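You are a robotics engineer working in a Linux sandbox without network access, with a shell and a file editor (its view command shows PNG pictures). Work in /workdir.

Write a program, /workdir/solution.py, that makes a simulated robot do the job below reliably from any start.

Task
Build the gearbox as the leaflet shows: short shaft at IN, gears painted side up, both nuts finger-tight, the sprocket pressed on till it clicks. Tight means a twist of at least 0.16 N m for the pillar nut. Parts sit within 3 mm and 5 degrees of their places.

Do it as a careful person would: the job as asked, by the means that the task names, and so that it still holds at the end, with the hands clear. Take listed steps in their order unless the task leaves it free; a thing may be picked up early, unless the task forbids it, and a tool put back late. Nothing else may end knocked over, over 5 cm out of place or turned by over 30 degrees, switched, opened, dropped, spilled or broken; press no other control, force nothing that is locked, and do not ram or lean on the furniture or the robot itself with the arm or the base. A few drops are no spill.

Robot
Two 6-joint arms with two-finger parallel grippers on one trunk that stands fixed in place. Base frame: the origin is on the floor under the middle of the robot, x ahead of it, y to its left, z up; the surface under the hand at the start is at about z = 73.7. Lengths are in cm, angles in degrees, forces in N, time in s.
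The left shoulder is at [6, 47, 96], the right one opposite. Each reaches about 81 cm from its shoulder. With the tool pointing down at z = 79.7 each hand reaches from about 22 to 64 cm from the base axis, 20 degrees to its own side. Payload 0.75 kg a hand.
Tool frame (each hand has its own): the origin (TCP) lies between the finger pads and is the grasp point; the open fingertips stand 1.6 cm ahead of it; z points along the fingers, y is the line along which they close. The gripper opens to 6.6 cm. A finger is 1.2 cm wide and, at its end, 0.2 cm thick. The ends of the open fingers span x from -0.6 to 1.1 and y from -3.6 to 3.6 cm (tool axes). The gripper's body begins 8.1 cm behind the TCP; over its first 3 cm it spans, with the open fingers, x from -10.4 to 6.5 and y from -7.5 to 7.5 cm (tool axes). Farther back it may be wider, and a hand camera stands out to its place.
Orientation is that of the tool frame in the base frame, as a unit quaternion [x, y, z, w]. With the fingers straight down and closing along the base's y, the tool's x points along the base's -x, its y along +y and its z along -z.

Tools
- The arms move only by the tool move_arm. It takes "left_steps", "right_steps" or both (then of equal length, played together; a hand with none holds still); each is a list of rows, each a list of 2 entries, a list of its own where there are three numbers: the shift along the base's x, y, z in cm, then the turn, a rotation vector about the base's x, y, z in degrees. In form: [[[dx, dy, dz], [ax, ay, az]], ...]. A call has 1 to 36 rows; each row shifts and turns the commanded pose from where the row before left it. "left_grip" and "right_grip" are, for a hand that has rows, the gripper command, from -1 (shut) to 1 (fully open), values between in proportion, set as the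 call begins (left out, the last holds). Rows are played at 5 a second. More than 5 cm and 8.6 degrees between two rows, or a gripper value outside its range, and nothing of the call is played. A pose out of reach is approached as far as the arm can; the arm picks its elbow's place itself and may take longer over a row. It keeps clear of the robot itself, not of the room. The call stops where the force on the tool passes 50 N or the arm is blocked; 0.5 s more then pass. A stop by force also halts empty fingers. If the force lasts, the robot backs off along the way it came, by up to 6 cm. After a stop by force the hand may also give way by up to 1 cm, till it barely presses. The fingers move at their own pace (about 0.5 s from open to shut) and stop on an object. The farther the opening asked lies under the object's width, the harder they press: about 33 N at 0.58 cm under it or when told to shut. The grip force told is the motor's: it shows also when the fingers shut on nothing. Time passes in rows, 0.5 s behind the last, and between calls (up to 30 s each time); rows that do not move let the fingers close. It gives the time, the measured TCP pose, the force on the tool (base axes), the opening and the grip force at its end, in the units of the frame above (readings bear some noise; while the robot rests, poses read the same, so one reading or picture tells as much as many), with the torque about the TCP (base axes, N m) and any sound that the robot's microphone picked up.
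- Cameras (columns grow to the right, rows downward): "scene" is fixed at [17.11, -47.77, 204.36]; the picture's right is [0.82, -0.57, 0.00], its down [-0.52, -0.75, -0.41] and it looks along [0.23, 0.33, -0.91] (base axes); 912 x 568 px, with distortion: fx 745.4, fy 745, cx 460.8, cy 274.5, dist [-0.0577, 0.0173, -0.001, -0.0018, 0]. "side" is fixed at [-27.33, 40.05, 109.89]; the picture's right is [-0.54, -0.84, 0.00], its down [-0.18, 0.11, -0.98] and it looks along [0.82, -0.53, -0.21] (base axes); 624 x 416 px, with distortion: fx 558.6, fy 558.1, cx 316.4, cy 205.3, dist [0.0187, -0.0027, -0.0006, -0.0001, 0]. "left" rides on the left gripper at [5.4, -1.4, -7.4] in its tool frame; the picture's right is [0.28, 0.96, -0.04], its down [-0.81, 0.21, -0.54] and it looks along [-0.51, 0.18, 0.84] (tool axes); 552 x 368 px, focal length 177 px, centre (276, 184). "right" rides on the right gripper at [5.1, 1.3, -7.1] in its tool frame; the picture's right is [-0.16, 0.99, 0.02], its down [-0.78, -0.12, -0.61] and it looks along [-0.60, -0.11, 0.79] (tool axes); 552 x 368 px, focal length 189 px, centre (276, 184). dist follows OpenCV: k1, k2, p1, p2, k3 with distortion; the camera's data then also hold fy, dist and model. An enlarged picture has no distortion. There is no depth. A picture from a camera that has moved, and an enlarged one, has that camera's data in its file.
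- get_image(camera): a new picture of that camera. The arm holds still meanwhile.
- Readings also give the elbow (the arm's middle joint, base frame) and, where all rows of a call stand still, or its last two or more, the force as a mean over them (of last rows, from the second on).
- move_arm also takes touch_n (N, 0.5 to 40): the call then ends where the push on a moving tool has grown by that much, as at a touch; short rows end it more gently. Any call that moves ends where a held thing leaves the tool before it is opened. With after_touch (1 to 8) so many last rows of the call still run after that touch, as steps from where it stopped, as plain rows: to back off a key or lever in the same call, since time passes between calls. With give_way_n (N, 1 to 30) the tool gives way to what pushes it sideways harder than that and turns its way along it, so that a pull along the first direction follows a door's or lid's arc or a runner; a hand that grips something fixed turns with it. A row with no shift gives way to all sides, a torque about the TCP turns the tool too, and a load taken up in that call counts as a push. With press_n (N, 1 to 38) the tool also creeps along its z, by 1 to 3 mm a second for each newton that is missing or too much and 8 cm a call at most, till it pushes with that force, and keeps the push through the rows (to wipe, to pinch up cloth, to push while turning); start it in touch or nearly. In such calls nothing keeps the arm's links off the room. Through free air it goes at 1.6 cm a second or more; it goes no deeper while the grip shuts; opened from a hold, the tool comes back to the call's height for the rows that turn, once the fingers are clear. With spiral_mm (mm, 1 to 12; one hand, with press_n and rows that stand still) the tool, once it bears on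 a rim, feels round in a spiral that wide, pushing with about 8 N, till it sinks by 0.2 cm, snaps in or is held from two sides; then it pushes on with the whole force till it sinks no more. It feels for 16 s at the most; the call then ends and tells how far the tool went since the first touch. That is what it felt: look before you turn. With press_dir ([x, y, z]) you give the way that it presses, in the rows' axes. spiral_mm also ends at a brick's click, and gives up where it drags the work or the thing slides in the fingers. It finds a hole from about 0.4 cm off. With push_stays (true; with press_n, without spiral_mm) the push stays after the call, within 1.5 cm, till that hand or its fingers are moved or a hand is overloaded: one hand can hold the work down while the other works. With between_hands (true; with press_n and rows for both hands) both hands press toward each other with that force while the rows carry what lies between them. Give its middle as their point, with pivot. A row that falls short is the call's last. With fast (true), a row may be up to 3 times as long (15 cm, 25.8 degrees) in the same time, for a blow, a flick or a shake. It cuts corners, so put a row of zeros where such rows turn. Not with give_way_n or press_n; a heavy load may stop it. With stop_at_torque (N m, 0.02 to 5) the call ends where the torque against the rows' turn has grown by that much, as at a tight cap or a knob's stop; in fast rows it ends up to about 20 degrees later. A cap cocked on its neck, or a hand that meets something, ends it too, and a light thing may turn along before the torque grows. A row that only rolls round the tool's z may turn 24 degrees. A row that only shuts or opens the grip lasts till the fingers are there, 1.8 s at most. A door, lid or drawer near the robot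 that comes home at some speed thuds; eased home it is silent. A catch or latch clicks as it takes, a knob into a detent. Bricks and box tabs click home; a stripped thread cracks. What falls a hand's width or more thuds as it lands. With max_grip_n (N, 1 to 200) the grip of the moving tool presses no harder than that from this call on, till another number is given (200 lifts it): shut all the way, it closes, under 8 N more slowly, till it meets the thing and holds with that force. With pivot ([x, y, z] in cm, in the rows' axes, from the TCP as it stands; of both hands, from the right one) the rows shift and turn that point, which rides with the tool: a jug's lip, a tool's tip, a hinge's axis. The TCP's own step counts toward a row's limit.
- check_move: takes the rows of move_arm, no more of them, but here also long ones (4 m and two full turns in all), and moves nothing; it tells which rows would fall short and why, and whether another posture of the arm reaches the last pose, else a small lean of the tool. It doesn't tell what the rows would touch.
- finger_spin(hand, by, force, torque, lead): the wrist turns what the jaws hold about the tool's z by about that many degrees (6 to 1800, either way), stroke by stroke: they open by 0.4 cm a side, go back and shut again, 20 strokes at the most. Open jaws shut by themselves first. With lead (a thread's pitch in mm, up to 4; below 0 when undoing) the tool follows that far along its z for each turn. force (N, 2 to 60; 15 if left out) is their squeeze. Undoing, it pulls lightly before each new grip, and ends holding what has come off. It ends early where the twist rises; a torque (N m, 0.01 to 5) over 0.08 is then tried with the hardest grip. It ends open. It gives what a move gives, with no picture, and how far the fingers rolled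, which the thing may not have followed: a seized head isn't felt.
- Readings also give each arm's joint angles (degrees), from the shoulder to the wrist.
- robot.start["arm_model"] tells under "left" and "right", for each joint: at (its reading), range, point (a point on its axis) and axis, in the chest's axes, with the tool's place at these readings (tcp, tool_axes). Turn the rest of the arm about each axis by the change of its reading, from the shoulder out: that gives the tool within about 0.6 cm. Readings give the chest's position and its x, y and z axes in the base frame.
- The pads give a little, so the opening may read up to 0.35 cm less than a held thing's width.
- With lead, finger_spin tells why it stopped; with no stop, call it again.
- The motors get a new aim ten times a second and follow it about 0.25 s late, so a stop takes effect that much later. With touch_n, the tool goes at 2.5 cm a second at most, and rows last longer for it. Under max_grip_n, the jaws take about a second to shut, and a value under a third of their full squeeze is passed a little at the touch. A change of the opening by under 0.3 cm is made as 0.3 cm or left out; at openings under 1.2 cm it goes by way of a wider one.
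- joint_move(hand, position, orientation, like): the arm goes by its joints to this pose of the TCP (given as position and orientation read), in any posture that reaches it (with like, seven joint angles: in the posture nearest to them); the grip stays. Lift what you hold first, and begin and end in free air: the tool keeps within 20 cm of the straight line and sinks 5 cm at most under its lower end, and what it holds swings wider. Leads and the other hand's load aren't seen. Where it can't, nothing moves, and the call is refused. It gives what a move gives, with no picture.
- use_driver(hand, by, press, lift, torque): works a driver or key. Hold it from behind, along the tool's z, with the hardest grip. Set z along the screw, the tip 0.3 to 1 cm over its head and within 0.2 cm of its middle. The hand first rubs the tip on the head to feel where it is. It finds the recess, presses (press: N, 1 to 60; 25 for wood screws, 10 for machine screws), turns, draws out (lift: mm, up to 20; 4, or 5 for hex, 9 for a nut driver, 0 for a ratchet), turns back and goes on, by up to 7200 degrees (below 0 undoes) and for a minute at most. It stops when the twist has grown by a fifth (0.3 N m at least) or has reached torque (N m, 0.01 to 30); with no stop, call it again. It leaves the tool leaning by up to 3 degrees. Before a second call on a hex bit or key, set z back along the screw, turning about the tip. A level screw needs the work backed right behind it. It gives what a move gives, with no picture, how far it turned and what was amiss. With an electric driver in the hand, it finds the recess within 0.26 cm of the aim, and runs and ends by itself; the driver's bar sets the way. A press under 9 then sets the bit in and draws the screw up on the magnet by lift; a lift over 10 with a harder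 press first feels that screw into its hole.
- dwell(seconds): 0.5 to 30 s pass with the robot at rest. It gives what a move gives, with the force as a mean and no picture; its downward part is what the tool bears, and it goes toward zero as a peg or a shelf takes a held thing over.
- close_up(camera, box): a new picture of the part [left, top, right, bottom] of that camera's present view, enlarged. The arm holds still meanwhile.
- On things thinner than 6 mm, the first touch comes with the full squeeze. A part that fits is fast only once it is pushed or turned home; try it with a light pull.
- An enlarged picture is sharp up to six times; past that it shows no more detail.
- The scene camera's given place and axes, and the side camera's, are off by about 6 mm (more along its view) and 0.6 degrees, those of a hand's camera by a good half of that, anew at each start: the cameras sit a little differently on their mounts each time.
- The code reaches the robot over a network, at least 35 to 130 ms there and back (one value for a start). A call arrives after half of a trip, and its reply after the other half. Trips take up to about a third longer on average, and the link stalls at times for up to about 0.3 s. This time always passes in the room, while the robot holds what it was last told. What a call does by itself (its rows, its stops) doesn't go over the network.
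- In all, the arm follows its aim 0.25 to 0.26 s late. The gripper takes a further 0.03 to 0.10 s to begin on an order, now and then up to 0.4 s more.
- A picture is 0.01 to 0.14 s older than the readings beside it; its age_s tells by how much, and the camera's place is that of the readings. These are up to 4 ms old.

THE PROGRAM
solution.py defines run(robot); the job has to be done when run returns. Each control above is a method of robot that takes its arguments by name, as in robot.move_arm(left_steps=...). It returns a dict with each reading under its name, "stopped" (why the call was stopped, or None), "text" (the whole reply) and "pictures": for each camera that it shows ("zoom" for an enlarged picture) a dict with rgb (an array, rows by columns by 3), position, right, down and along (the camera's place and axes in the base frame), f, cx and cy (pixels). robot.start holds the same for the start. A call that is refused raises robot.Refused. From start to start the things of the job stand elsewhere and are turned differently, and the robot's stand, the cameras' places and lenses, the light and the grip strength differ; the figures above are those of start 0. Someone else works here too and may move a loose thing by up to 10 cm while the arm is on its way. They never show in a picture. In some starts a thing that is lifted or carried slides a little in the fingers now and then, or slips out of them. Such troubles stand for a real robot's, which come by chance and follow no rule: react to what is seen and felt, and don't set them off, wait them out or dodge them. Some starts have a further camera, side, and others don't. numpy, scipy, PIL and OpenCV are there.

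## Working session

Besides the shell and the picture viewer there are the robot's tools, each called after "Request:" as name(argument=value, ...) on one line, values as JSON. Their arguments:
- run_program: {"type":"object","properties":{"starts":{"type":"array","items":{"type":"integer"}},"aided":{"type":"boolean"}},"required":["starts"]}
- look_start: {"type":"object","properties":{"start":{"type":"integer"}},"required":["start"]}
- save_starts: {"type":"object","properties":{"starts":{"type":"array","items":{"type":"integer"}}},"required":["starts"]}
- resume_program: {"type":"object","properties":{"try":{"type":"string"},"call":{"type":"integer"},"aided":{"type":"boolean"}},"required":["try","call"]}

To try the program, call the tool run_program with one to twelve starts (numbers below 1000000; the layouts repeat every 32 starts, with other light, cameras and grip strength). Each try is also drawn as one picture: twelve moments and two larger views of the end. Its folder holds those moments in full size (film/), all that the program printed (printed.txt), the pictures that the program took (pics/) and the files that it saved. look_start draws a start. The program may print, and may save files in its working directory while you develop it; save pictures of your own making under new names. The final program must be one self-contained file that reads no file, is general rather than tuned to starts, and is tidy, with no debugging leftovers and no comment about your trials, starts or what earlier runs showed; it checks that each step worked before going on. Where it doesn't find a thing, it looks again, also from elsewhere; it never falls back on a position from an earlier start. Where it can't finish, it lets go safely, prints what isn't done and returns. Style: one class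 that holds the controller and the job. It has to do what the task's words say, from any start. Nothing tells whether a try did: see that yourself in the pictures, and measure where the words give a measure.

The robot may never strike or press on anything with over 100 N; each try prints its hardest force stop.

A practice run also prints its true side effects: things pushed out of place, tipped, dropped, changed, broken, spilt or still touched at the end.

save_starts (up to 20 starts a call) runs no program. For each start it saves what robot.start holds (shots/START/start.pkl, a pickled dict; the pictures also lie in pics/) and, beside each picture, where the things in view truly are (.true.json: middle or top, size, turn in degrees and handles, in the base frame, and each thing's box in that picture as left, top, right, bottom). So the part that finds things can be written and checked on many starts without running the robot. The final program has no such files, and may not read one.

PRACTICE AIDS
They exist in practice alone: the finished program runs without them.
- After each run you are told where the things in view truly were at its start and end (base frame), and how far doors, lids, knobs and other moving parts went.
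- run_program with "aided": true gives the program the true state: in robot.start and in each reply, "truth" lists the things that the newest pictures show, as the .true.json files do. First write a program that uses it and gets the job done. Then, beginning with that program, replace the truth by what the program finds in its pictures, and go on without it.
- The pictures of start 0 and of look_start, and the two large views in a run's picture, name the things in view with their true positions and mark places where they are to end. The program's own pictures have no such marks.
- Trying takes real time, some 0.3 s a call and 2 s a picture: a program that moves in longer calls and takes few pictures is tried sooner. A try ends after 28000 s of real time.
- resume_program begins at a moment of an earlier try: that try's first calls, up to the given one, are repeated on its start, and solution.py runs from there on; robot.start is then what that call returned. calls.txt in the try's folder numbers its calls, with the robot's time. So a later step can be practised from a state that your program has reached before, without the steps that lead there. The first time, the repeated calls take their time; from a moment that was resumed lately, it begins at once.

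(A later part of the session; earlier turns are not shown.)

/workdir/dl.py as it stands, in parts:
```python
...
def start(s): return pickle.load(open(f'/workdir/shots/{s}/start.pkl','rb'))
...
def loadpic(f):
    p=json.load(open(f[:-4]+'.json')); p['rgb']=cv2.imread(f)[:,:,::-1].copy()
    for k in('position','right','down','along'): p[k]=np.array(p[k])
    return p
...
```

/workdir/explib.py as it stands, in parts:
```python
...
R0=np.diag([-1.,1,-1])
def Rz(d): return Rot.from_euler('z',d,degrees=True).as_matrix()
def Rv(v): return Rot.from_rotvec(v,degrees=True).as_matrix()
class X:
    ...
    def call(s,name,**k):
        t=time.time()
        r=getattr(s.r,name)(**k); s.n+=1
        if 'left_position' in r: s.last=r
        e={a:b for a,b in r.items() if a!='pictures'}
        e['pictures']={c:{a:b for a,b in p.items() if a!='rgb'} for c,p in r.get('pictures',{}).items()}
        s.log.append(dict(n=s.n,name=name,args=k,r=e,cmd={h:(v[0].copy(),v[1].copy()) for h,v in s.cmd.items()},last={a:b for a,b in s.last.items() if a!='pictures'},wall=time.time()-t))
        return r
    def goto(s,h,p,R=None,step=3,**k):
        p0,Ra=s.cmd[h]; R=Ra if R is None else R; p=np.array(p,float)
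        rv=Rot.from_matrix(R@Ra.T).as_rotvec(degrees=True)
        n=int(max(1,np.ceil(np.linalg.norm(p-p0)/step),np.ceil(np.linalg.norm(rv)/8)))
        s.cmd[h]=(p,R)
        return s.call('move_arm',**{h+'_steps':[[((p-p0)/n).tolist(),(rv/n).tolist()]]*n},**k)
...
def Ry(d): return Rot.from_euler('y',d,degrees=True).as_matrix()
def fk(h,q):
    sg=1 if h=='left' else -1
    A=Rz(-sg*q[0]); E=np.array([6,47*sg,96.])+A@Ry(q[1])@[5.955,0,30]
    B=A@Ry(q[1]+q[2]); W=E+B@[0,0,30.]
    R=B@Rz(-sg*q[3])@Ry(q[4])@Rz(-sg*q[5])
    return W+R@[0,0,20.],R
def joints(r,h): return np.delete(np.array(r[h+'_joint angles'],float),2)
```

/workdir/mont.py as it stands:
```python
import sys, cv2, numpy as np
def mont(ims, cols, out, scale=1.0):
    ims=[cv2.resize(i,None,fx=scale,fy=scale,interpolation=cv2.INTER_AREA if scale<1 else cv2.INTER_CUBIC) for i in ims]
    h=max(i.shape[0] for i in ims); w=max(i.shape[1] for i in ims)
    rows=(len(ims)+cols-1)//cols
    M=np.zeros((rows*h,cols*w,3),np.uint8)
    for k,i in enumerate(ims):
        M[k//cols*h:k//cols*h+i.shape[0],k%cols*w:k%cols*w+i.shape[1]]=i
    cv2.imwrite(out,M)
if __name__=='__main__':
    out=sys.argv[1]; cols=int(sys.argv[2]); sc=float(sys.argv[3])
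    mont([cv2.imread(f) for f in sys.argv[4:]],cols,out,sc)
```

View /workdir/tmp/a.png

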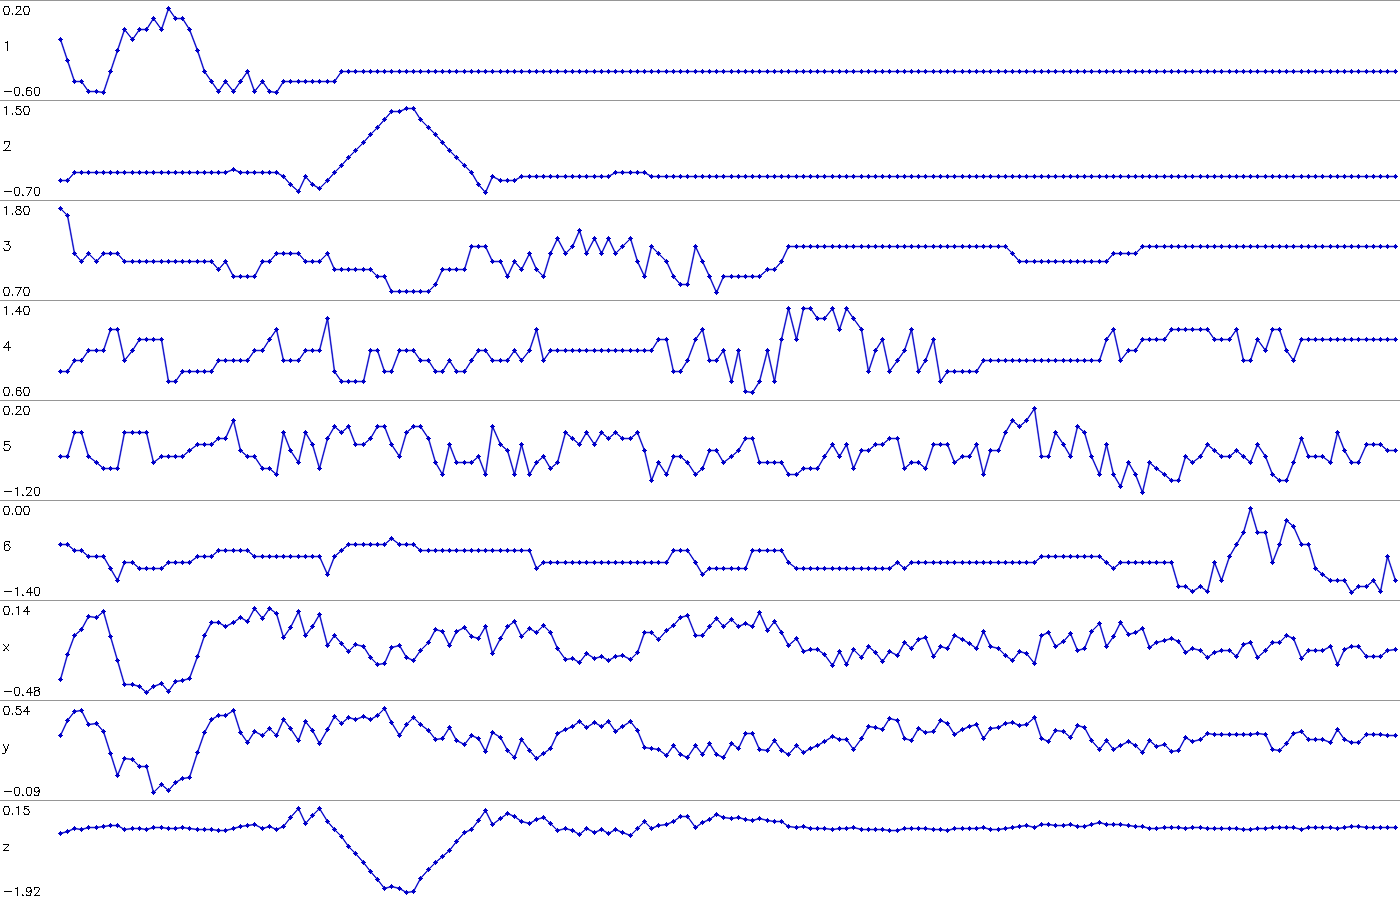

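```bash
cd /workdir
cat >> explib.py <<'E'
def ik(h,p,R):
    sg=1 if h=='left' else -1
    W=p-20*R[:,2]-[6,47*sg,96]; az=np.degrees(np.arctan2(W[1],W[0])); d=np.linalg.norm(W)
    L1=np.hypot(5.955,30); off=np.degrees(np.arctan2(5.955,30))
    if d>L1+30 or d<5: return None
    e=np.degrees(np.arccos((d*d-L1*L1-900)/(60*L1))); a=np.degrees(np.arccos((d*d+L1*L1-900)/(2*d*L1)))
    q1=np.degrees(np.arccos(W[2]/d))-a-off; q2=e+off
    w=Rot.from_matrix((Rz(az)@Ry(q1+q2)).T@R).as_euler('ZYZ',degrees=True)
    return np.array([-sg*az,q1,q2,-sg*w[0],w[1],-sg*w[2]])
def lean(yaw,al):
    # tool z leans toward azimuth yaw; camera on the upper side
    return Rz(yaw)@Ry(-al)@np.diag([1.,-1,-1])
E
cat explib.py > solution.py; cat >> solution.py <<'E'
def run(robot):
    x=X(robot); rng=np.random.default_rng(int(robot.start['left_position'][0]*100))
    for h in x.cmd: x.cmd[h]=(x.cmd[h][0],R0)
    D=[]
    def jm(h,q,fine=0):
        q0=ik(h,*x.cmd[h]); n=int(np.ceil(np.abs(q-q0).sum()/7))+fine; rows=[]
        for t in np.linspace(0,1,n+1)[1:]:
            p,R=fk(h,q0+t*(q-q0)); p0,Ra=x.cmd[h]
            rows.append([(p-p0).tolist(),Rot.from_matrix(R@Ra.T).as_rotvec(degrees=True).tolist()]); x.cmd[h]=(p,R)
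        for i in range(0,n,36): x.call('move_arm',**{h+'_steps':rows[i:i+36]})
    x.goto('right',[30,-45,105],R0)
    for h,sg in(('left',1),('right',-1)):
        for k in range(22):
            while 1:
                az=rng.uniform(35,55); d=rng.uniform(35,68); phi=rng.uniform(15,120)*(1 if k<14 else -1)
                p=np.array([6+d*np.cos(np.radians(az)),sg*(47-d*np.sin(np.radians(az))),rng.uniform(90,94)])
                q=ik(h,p,lean(-sg*(az+phi),rng.uniform(10,40)))
                if q is not None and 33<p[0]<52 and q[2]>35 and 25<q[4]<120 and abs(q[5])<168 and q[1]<66: break
            if k==14: jm(h,np.array([45,10,80,0,85,0.]))
            s=rng.choice([-1,1],6)
            jm(h,q-s*[2,3.2,2,2,2,2]+[0,0,-3*(s[1]<0),0,0,0]); a=joints(x.last,h); jm(h,q,3)
            D.append((h,q,a,joints(x.last,h),x.last[h+'_contact_force'],x.last[h+'_wrist_torque']))
        jm(h,np.array([45,10,80,0,85,0.])); jm(h,np.array([5,-20,110,0,90,0.]))
    pickle.dump((D,{h:joints(robot.start,h) for h in x.cmd}),open('d.pkl','wb'))
E
```

```text
(no output)
```

Request:
run_program(starts=[0,3,14], aided=true)

```text
start 0: the program ran to its end; ended at 285 s after 96 calls; force stops 0; side effects: none; picture: runs/006_start0/film.png
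truly, at the start (base frame, cm): short shaft middle [57.1, 19.8, 78.1], turned -83.0 degrees; long shaft middle [57.8, 14.6, 78.9], turned -83.0 degrees; small red gear middle [55.0, 10.4, 74.4], turned 148.0 degrees; large red gear middle [38.1, -11.3, 74.4], turned -75.0 degrees; large yellow gear middle [45.5, 12.2, 74.4], turned 136.0 degrees; small yellow gear middle [45.2, -13.9, 74.4], turned -45.0 degrees; small blue gear middle [62.2, -22.5, 74.4], turned -50.0 degrees; large blue gear middle [44.7, -24.5, 74.4], turned -99.0 degrees; ball bearing middle [51.4, 17.2, 74.4], turned 104.0 degrees; ball bearing middle [53.8, -30.3, 74.4], turned 38.0 degrees; bearing plate middle [39.6, 3.8, 74.3], turned -81.0 degrees; pillar nut middle [59.9, -16.9, 74.4], turned 128.0 degrees; pillar nut middle [44.4, 1.1, 74.4], turned 175.0 degrees; chain sprocket middle [33.0, 6.0, 74.4], turned 137.0 degrees; oil pipe middle [43.1, -43.2, 76.8], turned -83.0 degrees; tappet bucket middle [47.7, -41.4, 75.1], turned -36.0 degrees
truly, at the end (base frame, cm): short shaft middle [57.1, 19.8, 78.1], turned -83.0 degrees; long shaft middle [57.8, 14.6, 78.9], turned -83.0 degrees; small red gear middle [55.0, 10.4, 74.4], turned 148.0 degrees; large red gear middle [38.1, -11.3, 74.4], turned -75.0 degrees; large yellow gear middle [45.5, 12.2, 74.4], turned 136.0 degrees; small yellow gear middle [45.2, -13.9, 74.4], turned -45.0 degrees; small blue gear middle [62.2, -22.5, 74.4], turned -50.0 degrees; large blue gear middle [44.7, -24.5, 74.4], turned -99.0 degrees; ball bearing middle [51.4, 17.2, 74.4], turned 104.0 degrees; ball bearing middle [53.8, -30.3, 74.4], turned 38.0 degrees; bearing plate middle [39.6, 3.8, 74.3], turned -81.0 degrees; pillar nut middle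 [59.9, -16.9, 74.4], turned 128.0 degrees; pillar nut middle [44.4, 1.1, 74.4], turned 175.0 degrees; chain sprocket middle [33.0, 6.0, 74.4], turned 137.0 degrees; oil pipe middle [43.1, -43.2, 76.8], turned -83.0 degrees; tappet bucket middle [47.7, -41.4, 75.1], turned -36.0 degrees

start 3: the program ran to its end; ended at 301 s after 97 calls; force stops 0; side effects: none; picture: runs/006_start3/film.png
truly, at the start (base frame, cm): short shaft middle [58.4, 12.0, 78.3], turned -84.0 degrees; long shaft middle [57.8, 17.6, 79.1], turned -84.0 degrees; small red gear middle [43.7, -14.5, 74.4], turned -7.0 degrees; large red gear middle [37.6, 19.3, 74.4], turned -154.0 degrees; large yellow gear middle [43.6, -33.4, 74.4], turned 95.0 degrees; small yellow gear middle [42.6, -23.2, 74.4], turned 155.0 degrees; small blue gear middle [39.3, 10.8, 74.4], turned -152.0 degrees; large blue gear middle [63.5, -14.0, 74.4], turned -88.0 degrees; ball bearing middle [53.1, -28.4, 74.3], turned -156.0 degrees; ball bearing middle [44.5, 19.0, 74.3], turned 157.0 degrees; bearing plate middle [38.9, -1.8, 74.3], turned -107.0 degrees; pillar nut middle [58.0, -21.1, 74.4], turned -14.0 degrees; pillar nut middle [32.9, 9.6, 74.4], turned 15.0 degrees; chain sprocket middle [47.4, 13.1, 74.4], turned -20.0 degrees; orange plug lead middle [55.9, 49.4, 74.0]
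truly, at the end (base frame, cm): short shaft middle [58.4, 12.0, 78.3], turned -84.0 degrees; long shaft middle [57.8, 17.6, 79.1], turned -84.0 degrees; small red gear middle [43.7, -14.5, 74.4], turned -7.0 degrees; large red gear middle [37.6, 19.3, 74.4], turned -154.0 degrees; large yellow gear middle [43.6, -33.4, 74.4], turned 95.0 degrees; small yellow gear middle [42.6, -23.2, 74.4], turned 155.0 degrees; small blue gear middle [39.3, 10.8, 74.4], turned -152.0 degrees; large blue gear middle [63.5, -14.0, 74.4], turned -88.0 degrees; ball bearing middle [53.1, -28.4, 74.3], turned -156.0 degrees; ball bearing middle [44.5, 19.0, 74.3], turned 157.0 degrees; bearing plate middle [38.9, -1.8, 74.3], turned -107.0 degrees; pillar nut middle [58.0, -21.1, 74.4], turned -14.0 degrees; pillar nut middle [32.9, 9.6, 74.4], turned 15.0 degrees; chain sprocket middle [47.4, 13.1, 74.4], turned -20.0 degrees; oil pipe middle [42.7, -45.3, 77.2], turned -84.0 degrees; tappet bucket middle [50.4, -47.8, 75.0], turned -72.0 degrees

start 14: the program ran to its end; ended at 280 s after 95 calls; force stops 0; side effects: none; picture: runs/006_start14/film.png
truly, at the start (base frame, cm): short shaft middle [63.6, 21.9, 78.7], turned -102.0 degrees; long shaft middle [62.4, 16.6, 79.5], turned -102.0 degrees; small red gear middle [52.6, 16.8, 74.9], turned -54.0 degrees; large red gear middle [44.7, -13.8, 74.9], turned 50.0 degrees; large yellow gear middle [49.7, -23.6, 74.9], turned -132.0 degrees; small yellow gear middle [59.2, -7.6, 74.9], turned -23.0 degrees; small blue gear middle [49.8, 25.0, 74.9], turned -107.0 degrees; large blue gear middle [30.6, -10.8, 74.9], turned 123.0 degrees; ball bearing middle [55.8, -30.1, 74.9], turned -77.0 degrees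; ball bearing middle [42.3, -1.7, 74.9], turned -22.0 degrees; bearing plate middle [34.6, 6.3, 74.8], turned -108.0 degrees; pillar nut middle [36.3, 27.0, 74.9], turned 52.0 degrees; pillar nut middle [59.3, 4.7, 74.9], turned 33.0 degrees; chain sprocket middle [44.8, 10.1, 75.0], turned -118.0 degrees; oil pipe middle [29.2, -32.9, 77.7], turned -102.0 degrees; tappet bucket middle [38.3, -30.1, 75.6], turned -76.0 degrees
truly, at the end (base frame, cm): short shaft middle [63.6, 21.9, 78.7], turned -102.0 degrees; long shaft middle [62.4, 16.6, 79.5], turned -102.0 degrees; small red gear middle [52.6, 16.8, 74.9], turned -54.0 degrees; large red gear middle [44.7, -13.8, 74.9], turned 50.0 degrees; large yellow gear middle [49.7, -23.6, 74.9], turned -132.0 degrees; small yellow gear middle [59.2, -7.6, 74.9], turned -23.0 degrees; small blue gear middle [49.8, 25.0, 74.9], turned -107.0 degrees; large blue gear middle [30.6, -10.8, 74.9], turned 123.0 degrees; ball bearing middle [55.8, -30.1, 74.9], turned -77.0 degrees; ball bearing middle [42.3, -1.7, 74.9], turned -22.0 degrees; bearing plate middle [34.6, 6.3, 74.8], turned -108.0 degrees; pillar nut middle [36.3, 27.0, 74.9], turned 52.0 degrees; pillar nut middle [59.3, 4.7, 74.9], turned 33.0 degrees; chain sprocket middle [44.8, 10.1, 75.0], turned -118.0 degrees; oil pipe middle [29.2, -32.9, 77.7], turned -102.0 degrees; camshaft middle [24.2, -51.3, 77.6], turned -102.0 degrees
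```

```bash
cd /workdir; cat > t2.py <<'E'
from explib import *
from dl import *
from scipy.optimize import least_squares
def levers(h,q):
    # horizontal lever (cm) of: elbow, wrist, hand com about every joint axis
    sg=1 if h=='left' else -1
    A=Rz(-sg*q[0]); S=np.zeros(3); E=A@Ry(q[1])@[5.955,0,30]; B=A@Ry(q[1]+q[2]); W=E+B@[0,0,30.]
    C=B@Rz(-sg*q[3]); R=C@Ry(q[4])@Rz(-sg*q[5]); G=W+R@[0,0,10.]
    g=np.array([0,0,-1.]); t=lambda P,O,a: np.cross(P-O,g)@a
    return dict(e=t(E,S,A[:,1]),w=t(W,E,A[:,1]),g=t(G,W,A[:,1]),g4=t(G,W,-sg*B[:,2]),g5=t(G,W,C[:,1]),x6=t(R[:,0],S,-sg*R[:,2]))
for s in(0,3,14):
    D,q0=pickle.load(open(f'runs/006_start{s}/d.pkl','rb'))
    for h in('left','right'):
        d=[e for e in D if e[0]==h]
        def model(q,sg,a):
            l=levers(h,q)
            t2=l['e']+.7*l['w']+.45*l['g']; t3=l['w']+.65*l['g']
            sag=np.array([0,a[0]*t2/50,a[1]*t3/30,a[2]*l['g4']/10,a[3]*l['g5']/10,0])
            band=np.array([a[4],a[5]+a[10]*t2/50,a[6],a[7],a[8],a[9]])
            return sag-band*sg
        def res(a):
            o=[]
            for _,q,qa,qb,F,T in d:
                p,R=fk(h,q); qc=ik(h,p+a[11:14],Rv(a[14:17])@R)
                o.append(qb-qc-model(qb,np.sign(qb-qa),a))
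            return np.ravel(o)
        r=least_squares(res,np.zeros(17),loss='soft_l1',f_scale=.3); a=r.x
        pc=fk(h,q0[h]-model(q0[h],0,a))
        print(s,h,'sag',a[:4],'band',a[4:11],'off',a[11:],'rms',np.median(abs(res(a).reshape(-1,6)),0)*1.48,'pred off',pc[0]-fk(h,q0[h])[0])
E
python3 t2.py
```

```text
0 left sag [1.28 0.99 0.2  0.09] band [0.21 0.08 0.42 0.25 0.08 0.36 0.79] off [ 0.27 -0.17  0.99 -0.16 -0.27 -0.19] rms [0.09 0.12 0.24 0.11 0.26 0.16] pred off [ 0.2  -0.26  1.24]
0 right sag [1.61 0.41 0.5  0.12] band [ 0.24 -0.01  0.55  0.16  0.1   0.17  0.88] off [-0.02 -0.13  0.67 -0.06  0.04  0.25] rms [0.16 0.25 0.32 0.1  0.28 0.17] pred off [-0.03 -0.04  0.82]
3 left sag [1.45 0.76 0.32 0.12] band [0.31 0.44 0.58 0.21 0.03 0.14 0.42] off [ 0.12 -0.02  0.82 -0.16 -0.08 -0.09] rms [0.08 0.15 0.22 0.17 0.15 0.24] pred off [ 0.09 -0.04  0.95]
3 right sag [1.26 0.91 0.77 0.48] band [0.22 0.35 0.46 0.13 0.15 0.31 0.53] off [ 0.03  0.16  0.94  0.16 -0.17  0.28] rms [0.11 0.14 0.3  0.2  0.22 0.22] pred off [0.06 0.11 1.25]
14 left sag [1.53 0.37 0.33 0.05] band [0.34 0.04 0.14 0.19 0.05 0.28 0.9 ] off [ 0.15 -0.13  0.82 -0.19 -0.12  0.01] rms [0.11 0.17 0.23 0.12 0.3  0.29] pred off [ 0.02 -0.01  0.86]
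14 right sag [1.45 0.43 0.44 0.67] band [0.23 0.45 0.59 0.06 0.07 0.26 0.42] off [ 0.01 -0.02  0.87 -0.05  0.14  0.07] rms [0.07 0.14 0.2  0.19 0.2  0.33] pred off [-0.02 -0.02  1.03]
```

```bash
cd /workdir; mkdir -p src
mkdir -p dev
cat > src/10_head.py <<'E'
"""Builds the gearbox of the leaflet.  Lengths are in cm, angles in degrees.

The housing lies at the edge of the arms' reach, so parts are held with the tool leaning about its
closing line and the hand camera on top, from where it looks straight down on the fingertips.  The
arms' readings are only a first guess: every grasp and every fit is lined up by matching the edges
of the parts and of the housing in the hand camera's pictures.
"""
from types import SimpleNamespace as Record

import cv2
import numpy as np
from scipy import ndimage
from scipy.spatial.transform import Rotation

SIDE = {"left": 1, "right": -1}
UP = np.array([0.0, 0.0, 1.0])

E
cat > src/20_math.py <<'E'

def turn(vector):
    return cv2.Rodrigues(np.radians(np.asarray(vector, float)))[0]


def turn_of(matrix):
    return Rotation.from_matrix(matrix[:3, :3]).as_rotvec(degrees=True)


def pose(place=(0, 0, 0), axes=np.eye(3)):
    frame = np.eye(4)
    frame[:3, :3], frame[:3, 3] = axes, place
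    return frame


def about_y(angle):
    return pose(axes=turn([0, angle, 0]))


def about_z(angle):
    return pose(axes=turn([0, 0, angle]))


def inverse(frame):
    return pose(-frame[:3, :3].T @ frame[:3, 3], frame[:3, :3].T)


def carry(frame, points):
    return np.asarray(points, float) @ frame[:3, :3].T + frame[:3, 3]


def raised(frame, height):
    return pose(UP * height) @ frame


def heading(vector):
    return np.degrees(np.arctan2(vector[1], vector[0]))


def wrap(angle, period=360):
    return (angle + period / 2) % period - period / 2


def length(vectors):
    return np.linalg.norm(vectors, axis=-1)


def between(first, second, share):
    """The pose that lies a share of the way from the first pose to the second."""
    swing = turn_of(second @ inverse(first))
    place = first[:3, 3] + share * (second[:3, 3] - first[:3, 3])
    return pose(place, turn(share * swing) @ first[:3, :3])

E
cat > src/40_motion.py <<'E'

class GearboxBuilder:
    def __init__(self, robot):
        self.robot = robot
        self.state = robot.start
        self.arms = {hand: self.describe_arm(hand) for hand in SIDE}

    # ------------------------------------------------------------------ arms

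    def call(self, name, **arguments):
        reply = getattr(self.robot, name)(**arguments)
        if "left_position" in reply:
            self.state = reply
        return reply

    def describe_arm(self, hand):
        model = self.robot.start["arm_model"][hand]
        points = np.array(model["point"])
        upper = points[3] - points[1]
        arm = Record(
            hand=hand, side=SIDE[hand], shoulder=points[1] + self.state["chest position"],
            limits=np.delete(model["range"], 2, 0), upper=length(upper), fore=length(points[5] - points[3]),
            wrist=length(model["tcp"] - points[5]),
            crank=np.degrees(np.arccos(upper[2] / length(upper))) - model["at"][1],
            bias=np.zeros(6), slack=np.zeros(6))
        arm.crank = 11.23
        angles = self.angles(arm)
        arm.command = self.forward(arm, angles - 0.85 * self.give(arm, angles)[0])
        return arm

    def reading(self, arm):
        axes = Rotation.from_quat(self.state[arm.hand + "_orientation"]).as_matrix()
        return pose(self.state[arm.hand + "_position"], axes)

    def angles(self, arm):
        solved = self.solve(arm, self.reading(arm))
        return np.delete(self.state[arm.hand + "_joint angles"], 2) if solved is None else solved

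    def opening(self, arm):
        return self.state[arm.hand + "_opening"]

    @staticmethod
    def links(arm, angles):
        """Frames of the shoulder, elbow, wrist and tool."""
        shoulder = pose(arm.shoulder) @ about_z(-arm.side * angles[0])
        elbow = shoulder @ about_y(angles[1] + arm.crank) @ pose(UP * arm.upper)
        wrist = elbow @ about_y(angles[2] - arm.crank) @ pose(UP * arm.fore) @ about_z(-arm.side * angles[3])
        tool = wrist @ about_y(angles[4]) @ pose(UP * arm.wrist) @ about_z(-arm.side * angles[5])
        return shoulder, elbow, wrist, tool

    def forward(self, arm, angles):
        return self.links(arm, angles)[3]

    @staticmethod
    def solve(arm, tool):
        """Joint angles that put the tool at a pose, or None beyond reach."""
        wrist = tool[:3, 3] - arm.wrist * tool[:3, 2] - arm.shoulder
        span = length(wrist)
        if not 8 < span < arm.upper + arm.fore:
            return None
        bend = np.arccos((span ** 2 - arm.upper ** 2 - arm.fore ** 2) / (2 * arm.upper * arm.fore))
        rise = np.arccos((span ** 2 + arm.upper ** 2 - arm.fore ** 2) / (2 * arm.upper * span))
        upper, bend = np.degrees([np.arccos(wrist[2] / span) - rise, bend])
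        rest = (about_z(heading(wrist)) @ about_y(upper + bend)).T @ tool
        return np.array([-arm.side * heading(wrist), upper - arm.crank, bend + arm.crank,
                         -arm.side * heading(rest[:2, 2]), np.degrees(np.arccos(np.clip(rest[2, 2], -1, 1))),
                         -arm.side * heading([-rest[2, 0], rest[2, 1]])])

    def give(self, arm, angles):
        """How far each joint sags under the arm's weight, and the half width of its friction band."""
        shoulder, elbow, wrist, tool = self.links(arm, angles)
        pitch = shoulder[:3, 1]
        upper, fore, hand = (np.cross(UP, b[:3, 3] - a[:3, 3])
                             for a, b in ((shoulder, elbow), (elbow, wrist), (wrist, tool)))
        load = (upper + 0.7 * fore + 0.22 * hand) @ pitch / 50
        sag = [0, 1.43 * load, 0.022 * (fore + 0.32 * hand) @ pitch,
               -0.02 * arm.side * hand @ wrist[:3, 2], 0.012 * hand @ wrist[:3, 1], 0]
        return np.array(sag), np.array([0.27, 0.2 + 0.67 * abs(load), 0.35, 0.17, 0.12, 0.25])

    def play(self, arm, path, grip=None, free=True, **options):
        """Moves the joints along a path, aiming past it by as much as sag and friction hold them back."""
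        before = previous = self.angles(arm)
        rows = []
        for angles in path:
            sag, band = self.give(arm, angles)
            arm.slack = np.clip(0.5 * arm.slack + (angles - previous) / 0.08, -1, 1)
            previous = angles
            aim = self.forward(arm, angles - sag - arm.bias + band * arm.slack)
            shift, swing = aim[:3, 3] - arm.command[:3, 3], turn_of(aim @ inverse(arm.command))
            pieces = int(max(length(shift) / 4.8, length(swing) / 8.4)) + 1
            rows += [[(shift / pieces).tolist(), (swing / pieces).tolist()]] * pieces
            arm.command = aim
        if grip is not None:
            options[arm.hand + "_grip"] = float(np.clip(grip / 3.3 - 1, -1, 1))
        for first in range(0, len(rows), 36):
            reply = self.call("move_arm", **{arm.hand + "_steps": rows[first:first + 36]}, **options)
        if free:
            after = self.angles(arm)
            strain = after - previous - band * arm.slack
            beyond = strain - np.clip(strain, -band, band)
            driven = np.abs(arm.slack) > 0.9
            arm.bias = arm.bias + np.where(driven, 0.5 * (after - previous), 0.5 * beyond)
        return reply

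    def swing_to(self, arm, target, **options):
        """Moves by the joints to a set of joint angles."""
        now = self.angles(arm)
        count = int(np.abs(target - now) @ [1.6, 1.4, 1.0, 0.7, 0.7, 0.7] / 7) + 2
        shares = np.linspace(0, 1, count + 1)[1:]
        return self.play(arm, [now + share * (target - now) for share in shares], **options)

    def slide_to(self, arm, target, step=1.0, **options):
        """Moves the tool's reading along a straight line."""
        now = self.reading(arm)
        count = int(max(length(target[:3, 3] - now[:3, 3]) / step, length(turn_of(target @ inverse(now))) / 5)) + 1
        path = [self.solve(arm, between(now, target, share)) for share in np.linspace(0, 1, count + 1)[1:]]
        return self.play(arm, path, **options)

    def set_grip(self, arm, width, **options):
        options[arm.hand + "_grip"] = float(np.clip(width / 3.3 - 1, -1, 1))
        return self.call("move_arm", **{arm.hand + "_steps": [[[0, 0, 0], [0, 0, 0]]] * 2}, **options)

E
cat > src/99_tail.py <<'E'

def run(robot):
    GearboxBuilder(robot).build()
E
cat > build.py <<'E'
import sys,glob
fs=sorted(glob.glob('/workdir/src/*.py'))
if len(sys.argv)>1: fs=fs[:-1]+['/workdir/dev/dev.py',f'/workdir/dev/{sys.argv[1]}.py']
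open('/workdir/solution.py','w').write(''.join(open(f).read() for f in fs))
open('/workdir/core.py','w').write(''.join(open(f).read() for f in sorted(glob.glob('/workdir/src/*.py'))))
E
cat > dev/dev.py <<'E'

import pickle, time, traceback
np.set_printoptions(precision=2, suppress=True, linewidth=200)
class Dev(GearboxBuilder):
    def __init__(s, robot):
        s.log=[]; s.n=0; s.npic=0; s.tag=''; s.out=open('out.txt','w'); s.things=robot.start.get('truth',[]); s.t0=time.time()
        super().__init__(robot)
    def say(s,*a): print(s.n,'p%d'%s.npic,*a,file=s.out); s.out.flush()
    def call(s,name,**k):
        r=super().call(name,**k); s.n+=1
        if r.get('truth'): s.things=r['truth']
        e=dict(n=s.n,name=name,args=k,tag=s.tag,truth=r.get('truth'),state={a:b for a,b in s.state.items() if a not in('pictures','truth','arm_model')})
        if r.get('pictures'): e['pic']=s.npic; s.npic+=1
        extra=[l for l in r['text'].split('\n') if not l.startswith(('left','right','chest','time_s','taken')) and 'times; it has' not in l]
        if extra or r['stopped']: s.say('REPLY',r['stopped'],extra)
        s.log.append(e); return r
    def thing(s,name,near=None):
        c=[t for t in s.things if t['name']==name]
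        if not c: return None
        return c[0] if near is None else min(c,key=lambda t:length(np.array(t['centre'][:len(near)])-near))
    def save(s):
        st={a:b for a,b in s.robot.start.items() if a!='pictures'}
        pickle.dump((st,s.log),open('log.pkl','wb')); s.say('wall',time.time()-s.t0)
def lean(yaw,al): return about_z(yaw)@about_y(-al)@np.diag([1.,-1,-1,1])
E
cat > dev/collect.py <<'E'
def run(robot):
    x=Dev(robot); T=[t for t in robot.start['truth'] if any(k in t['name'] for k in('t shaft','g shaft','red g','low g','blue g','bearing','pillar nut','sprock'))]
    try:
        PARK=np.array([88,-25,115,0,90,0.])
        for a in x.arms.values(): x.swing_to(a,PARK); x.say(x.angles(a))
        x.tag='scene'; p=x.call('get_image',camera='scene')['pictures']['scene']
        G=np.mgrid[22:70:1.,-52:44:1.,75:76].reshape(3,-1).T-p['position']; z=G@p['along']
        uv=np.stack([p['cx']+p['f']*(G@p['right'])/z,p['cy']+p['f']*(G@p['down'])/z],1)
        for u in np.linspace(0,912-304,4):
            for v in np.linspace(0,568-189,4):
                if ((abs(uv[:,0]-u-152)<125)&(abs(uv[:,1]-v-94)<80)).any(): x.call('close_up',camera='scene',box=[int(u),int(v),int(u)+304,int(v)+189])
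        sh=[t for t in T if 'shaft' in t['name']]; c=np.mean([t['centre'] for t in sh],0); yaw=sh[0]['yaw']+90; zt=sh[0]['foot_top_z'][0]-.4
        H=c-turn([0,0,yaw])@[7,18.5,0]
        def view(a,P,hd,al,tag,zooms):
            while 1:
                tool=pose(P)@lean(hd,al)@pose([0,0,-1.2]); q=x.solve(a,tool)
                if q is not None and q[2]>32: break
                al+=3
                if al>55: return
            if abs(q[5])>172 or q[4]<12 or q[4]>124: x.say('skip',tag,q); return
            x.swing_to(a,q); e1=x.reading(a)[:3,3]-tool[:3,3]; x.slide_to(a,tool); x.say(tag,al,e1,x.reading(a)[:3,3]-tool[:3,3],a.bias)
            x.tag=tag; p=x.call('get_image',camera=a.hand)['pictures'][a.hand]
            d=np.array([P[0],P[1],zt+1])-p['position']; u=276+p['f']*(d@p['right'])/(d@p['along']); v=184+p['f']*(d@p['down'])/(d@p['along'])
            for k in zooms:
                w,h=276/k,184/k; uu=np.clip(u,w,552-w); vv=np.clip(v,h,368-h)
                x.call('close_up',camera=a.hand,box=[int(uu-w),int(vv-h),int(uu+w),int(vv+h)])
        for a in x.arms.values():
            x.swing_to(a,np.array([40,15,70,0,70,-150.]))
            for dy,dz in((0,11),(2,14),(6.8,11)):
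                P=H+turn([0,0,yaw])@[0,dy*a.side,0]; P[2]=zt+dz
                view(a,P,yaw-a.side*80,30,('housing',a.hand),[2,4])
            for t in T:
                if t['centre'][1]*a.side<0: continue
                P=np.array(t['centre']); rad=heading(P-a.shoulder); d=length((P-a.shoulder)[:2])
                P[2]=zt+11
                view(a,P,rad-a.side*(25 if d>45 else 70),30,(t['name'],a.hand,t['centre']),[2.5,6])
            x.swing_to(a,np.array([40,15,70,0,70,-150.])); x.swing_to(a,PARK)
    except Exception: traceback.print_exc()
    x.save()
E
python3 build.py collect; python3 - <<'E'
import sys; sys.path.insert(0,'/workdir')
from dl import *
from core import *
r=Record(start=start(0)); g=GearboxBuilder(r)
def lean(yaw,al): return about_z(yaw)@about_y(-al)@np.diag([1.,-1,-1,1])
for a in g.arms.values(): print(a.upper,a.fore,a.wrist,g.angles(a),g.solve(a,pose([50,0,85])@lean(-a.side*80,35)))
E
```

```text
30.583621433702056 30.0012183085954 19.97602062473905 [52.4  19.35 77.25  0.02 84.86 52.17] [ 40.36  49.57  59.01  29.92  47.18 124.48]
30.58162193213434 30.004764621639683 19.97557758864559 [49.86  4.11 83.36 -0.13 93.93 49.74] [ 40.38  49.59  58.96  29.9   47.2  124.51]
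```

```bash
cd /workdir; sed -i 's/70,-150\./70,140./g' dev/collect.py; python3 build.py collect
```

```text
(no output)
```

Request:
run_program(starts=[0], aided=true)

```text
start 0: the program ran to its end; ended at 136 s after 126 calls; force stops 0; side effects: none; picture: runs/007_start0/film.png
truly, at the start (base frame, cm): short shaft middle [57.1, 19.8, 78.1], turned -83.0 degrees; long shaft middle [57.8, 14.6, 78.9], turned -83.0 degrees; small red gear middle [55.0, 10.4, 74.4], turned 148.0 degrees; large red gear middle [38.1, -11.3, 74.4], turned -75.0 degrees; large yellow gear middle [45.5, 12.2, 74.4], turned 136.0 degrees; small yellow gear middle [45.2, -13.9, 74.4], turned -45.0 degrees; small blue gear middle [62.2, -22.5, 74.4], turned -50.0 degrees; large blue gear middle [44.7, -24.5, 74.4], turned -99.0 degrees; ball bearing middle [51.4, 17.2, 74.4], turned 104.0 degrees; ball bearing middle [53.8, -30.3, 74.4], turned 38.0 degrees; bearing plate middle [39.6, 3.8, 74.3], turned -81.0 degrees; pillar nut middle [59.9, -16.9, 74.4], turned 128.0 degrees; pillar nut middle [44.4, 1.1, 74.4], turned 175.0 degrees; chain sprocket middle [33.0, 6.0, 74.4], turned 137.0 degrees; oil pipe middle [43.1, -43.2, 76.8], turned -83.0 degrees; tappet bucket middle [47.7, -41.4, 75.1], turned -36.0 degrees
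truly, at the end (base frame, cm): short shaft middle [57.1, 19.8, 78.1], turned -83.0 degrees; long shaft middle [57.8, 14.6, 78.9], turned -83.0 degrees; small red gear middle [55.0, 10.4, 74.4], turned 148.0 degrees; large red gear middle [38.1, -11.3, 74.4], turned -75.0 degrees; large yellow gear middle [45.5, 12.2, 74.4], turned 136.0 degrees; small yellow gear middle [45.2, -13.9, 74.4], turned -45.0 degrees; small blue gear middle [62.2, -22.5, 74.4], turned -50.0 degrees; large blue gear middle [44.7, -24.5, 74.4], turned -99.0 degrees; ball bearing middle [51.4, 17.2, 74.4], turned 104.0 degrees; ball bearing middle [53.8, -30.3, 74.4], turned 38.0 degrees; bearing plate middle [39.6, 3.8, 74.3], turned -81.0 degrees; pillar nut middle [59.9, -16.9, 74.4], turned 128.0 degrees; pillar nut middle [44.4, 1.1, 74.4], turned 175.0 degrees; chain sprocket middle [33.0, 6.0, 74.4], turned 137.0 degrees
```

```bash
cd /workdir; cat runs/007_start0/out.txt | cut -c1-190; cat >> dl.py <<'E'
class Run:
    def __init__(s,d):
        s.d=d if os.path.exists(d) else glob.glob('/workdir/runs/'+d+'*')[0]
        s.start,s.log=pickle.load(open(s.d+'/log.pkl','rb'))
        s.files=sorted([f for f in glob.glob(s.d+'/pics/*.png') if not os.path.basename(f).startswith('000')],key=lambda f:int(os.path.basename(f).split('_')[0]))
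        s.pe=[e for e in s.log if 'pic' in e]
    def pic(s,i): return loadpic(s.files[i])
from mont import mont
E
python3 - <<'E'
from dl import *
r=Run('007'); print(len(r.files),len(r.pe)); print([(e['pic'],e['tag'][0][:9]) for e in r.pe if e['name']=='get_image'])
k=[e['pic'] for e in r.pe if e['tag'][0]=='housing']
mont([r.pic(i)['rgb'][:,:,::-1] for i in k[:3]+k[6:12]],3,'tmp/a.png')
E
```

```text
1 p0 [ 88.17 -24.89 114.73   0.08  89.93   0.12]
2 p0 [ 87.77 -24.78 114.73   0.    89.89  -0.29]
20 p14 ('housing', 'left') 30 [-0.06  0.16 -0.06] [-0.   -0.04  0.04] [-0.03 -0.18  0.41 -0.24 -0.14 -0.11]
25 p17 ('housing', 'left') 30 [ 0.12 -0.12  0.07] [ 0.12  0.02 -0.05] [-0.07  0.02  0.12  0.01 -0.17 -0.27]
30 p20 ('housing', 'left') 30 [ 0.11 -0.12  0.06] [0.05 0.02 0.06] [-0.08  0.08 -0.08  0.06 -0.18 -0.3 ]
35 p23 ('short shaft', 'left', [57.1, 19.8, 78.1]) 30 [ 0.04 -0.04  0.04] [-0.13  0.06 -0.13] [-0.04  0.09  0.01 -0.05 -0.18 -0.19]
40 p26 ('long shaft', 'left', [57.8, 14.6, 78.9]) 30 [-0.24 -0.22 -0.02] [-0.02 -0.   -0.03] [ 0.13  0.09  0.02 -0.21 -0.03  0.29]
45 p29 ('small red gear', 'left', [55.0, 10.4, 74.4]) 30 [ 0.03 -0.15  0.04] [ 0.   -0.12 -0.01] [ 0.16  0.09  0.02 -0.   -0.26 -0.25]
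50 p32 ('large yellow gear', 'left', [45.5, 12.2, 74.4]) 30 [0.05 0.01 0.08] [-0.06  0.12 -0.09] [ 0.09  0.06  0.17  0.11 -0.34 -0.33]
55 p35 ('ball bearing', 'left', [51.4, 17.2, 74.4]) 30 [ 0.01  0.26 -0.09] [-0.16 -0.06 -0.07] [ 0.02 -0.    0.42  0.25 -0.38 -0.42]
60 p38 ('bearing plate', 'left', [39.6, 3.8, 74.3]) 30 [-0.14 -0.07 -0.04] [0.25 0.01 0.12] [-0.03  0.09  0.16  0.23 -0.13 -0.48]
65 p41 ('pillar nut', 'left', [44.4, 1.1, 74.4]) 30 [-0.08  0.02  0.05] [ 0.05 -0.02  0.02] [ 0.    0.06  0.11  0.05 -0.04 -0.34]
70 p44 ('chain sprocket', 'left', [33.0, 6.0, 74.4]) 30 [ 0.06 -0.13  0.16] [ 0.07 -0.06  0.1 ] [ 0.01 -0.04  0.12  0.39 -0.36 -0.58]
80 p47 ('housing', 'right') 30 [0.01 0.21 0.06] [0.03 0.14 0.07] [ 0.02  0.43 -0.85 -0.05  0.29  0.05]
85 p50 ('housing', 'right') 30 [-0.04 -0.    0.03] [-0.08 -0.15 -0.04] [-0.01  0.32 -0.65 -0.11  0.4  -0.09]
90 p53 ('housing', 'right') 30 [-0.02  0.06  0.11] [-0.2  -0.06 -0.05] [ 0.02  0.08 -0.21  0.07  0.23 -0.11]
95 p56 ('large red gear', 'right', [38.1, -11.3, 74.4]) 30 [0.23 0.12 0.18] [ 0.02 -0.02  0.07] [-0.    0.02 -0.31  0.11  0.05 -0.25]
100 p59 ('small yellow gear', 'right', [45.2, -13.9, 74.4]) 30 [-0.21 -0.28 -0.11] [-0.11  0.   -0.05] [-0.01 -0.12  0.   -0.02  0.1  -0.2 ]
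105 p62 ('small blue gear', 'right', [62.2, -22.5, 74.4]) 30 [-0.11 -0.06 -0.36] [-0.06  0.13 -0.04] [ 0.04 -0.02  0.17  0.07 -0.01 -0.17]
110 p65 ('large blue gear', 'right', [44.7, -24.5, 74.4]) 30 [0.15 0.01 0.24] [ 0.01 -0.01  0.02] [ 0.01 -0.1   0.08  0.15 -0.02 -0.49]
115 p68 ('ball bearing', 'right', [53.8, -30.3, 74.4]) 30 [0.18 0.02 0.12] [ 0.18 -0.12  0.04] [-0.11 -0.02 -0.17  0.26 -0.05 -0.48]
120 p71 ('pillar nut', 'right', [59.9, -16.9, 74.4]) 30 [-0.26 -0.05 -0.34] [-0.07 -0.01 -0.07] [ 0.   -0.04  0.15 -0.07 -0.09 -0.12]
126 p74 wall 89.18067359924316
74 74
[(0, 's'), (14, 'housing'), (17, 'housing'), (20, 'housing'), (23, 'short sha'), (26, 'long shaf'), (29, 'small red'), (32, 'large yel'), (35, 'ball bear'), (38, 'bearing p'), (41, 'pillar nu'), (44, 'chain spr'), (47, 'housing'), (50, 'housing'), (53, 'housing'), (56, 'large red'), (59, 'small yel'), (62, 'small blu'), (65, 'large blu'), (68, 'ball bear'), (71, 'pillar nu')]
```

View /workdir/tmp/a.png

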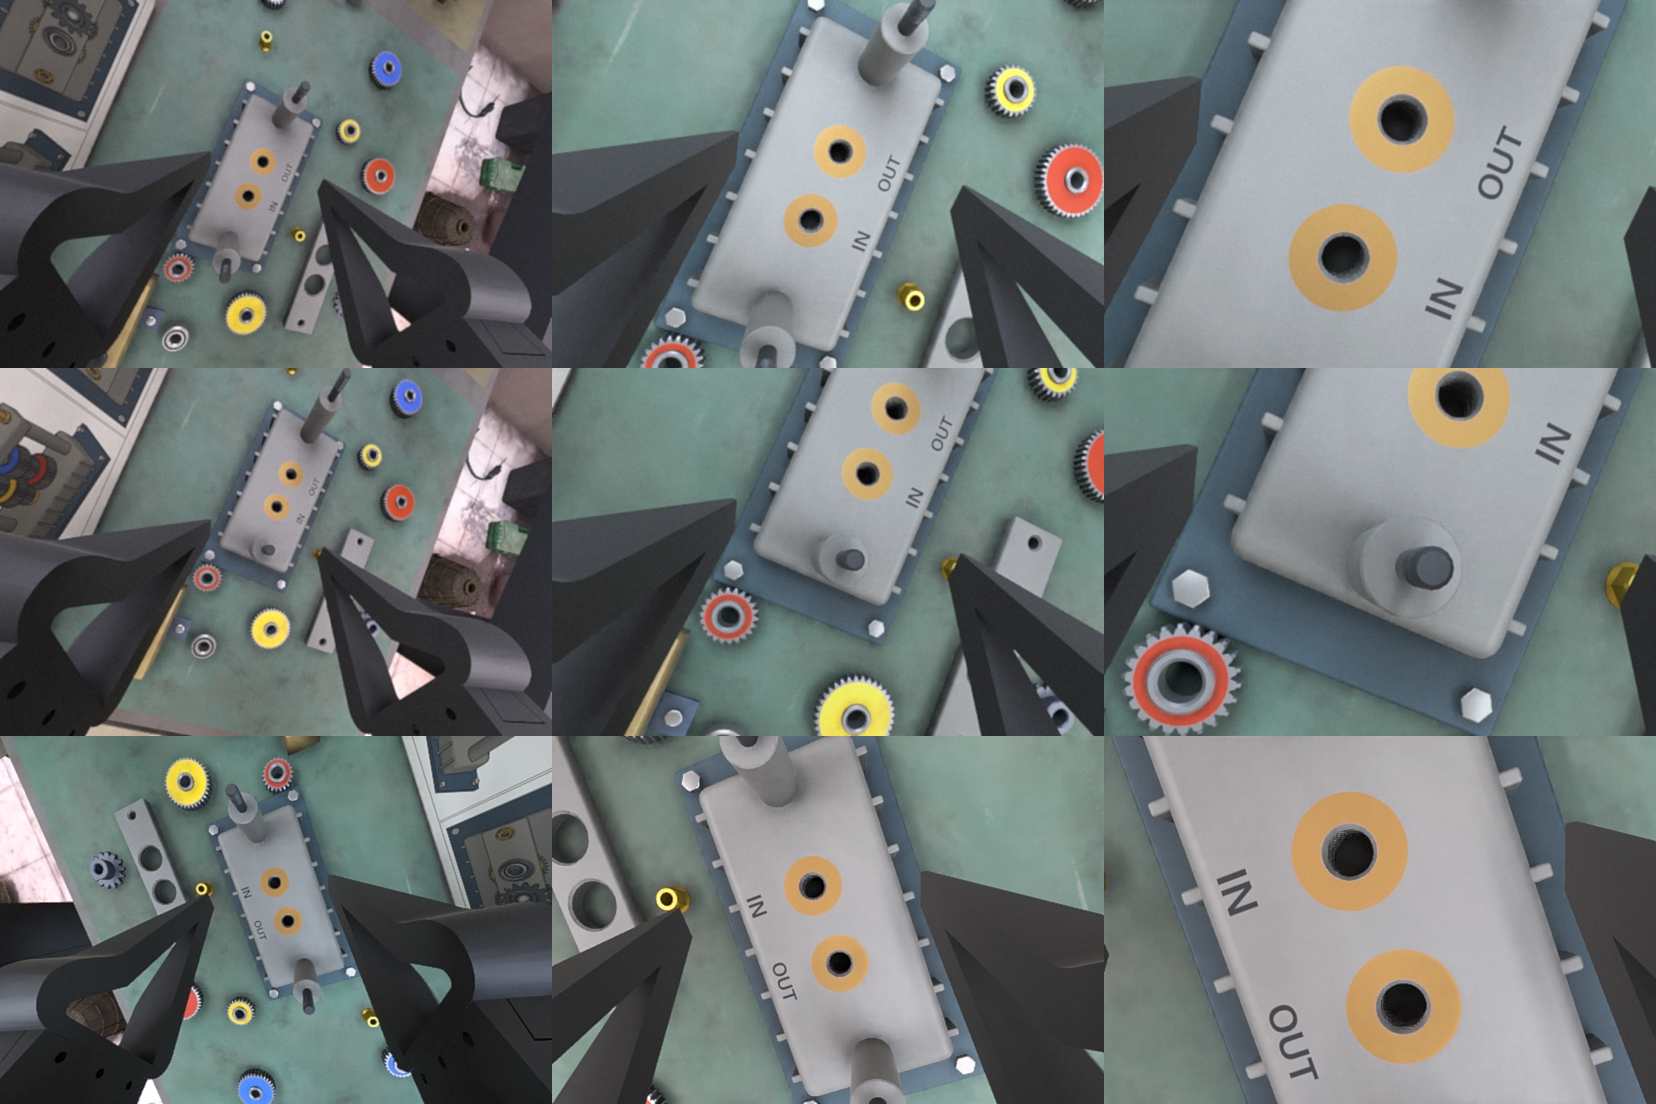

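```bash
cd /workdir; python3 - <<'E'
from dl import *
r=Run('007')
mont([r.pic(i)['rgb'][:,:,::-1] for i in (24,28,31,34,37,39,43,46,73)],3,'tmp/a.png')
E
```

```text
(no output)
```

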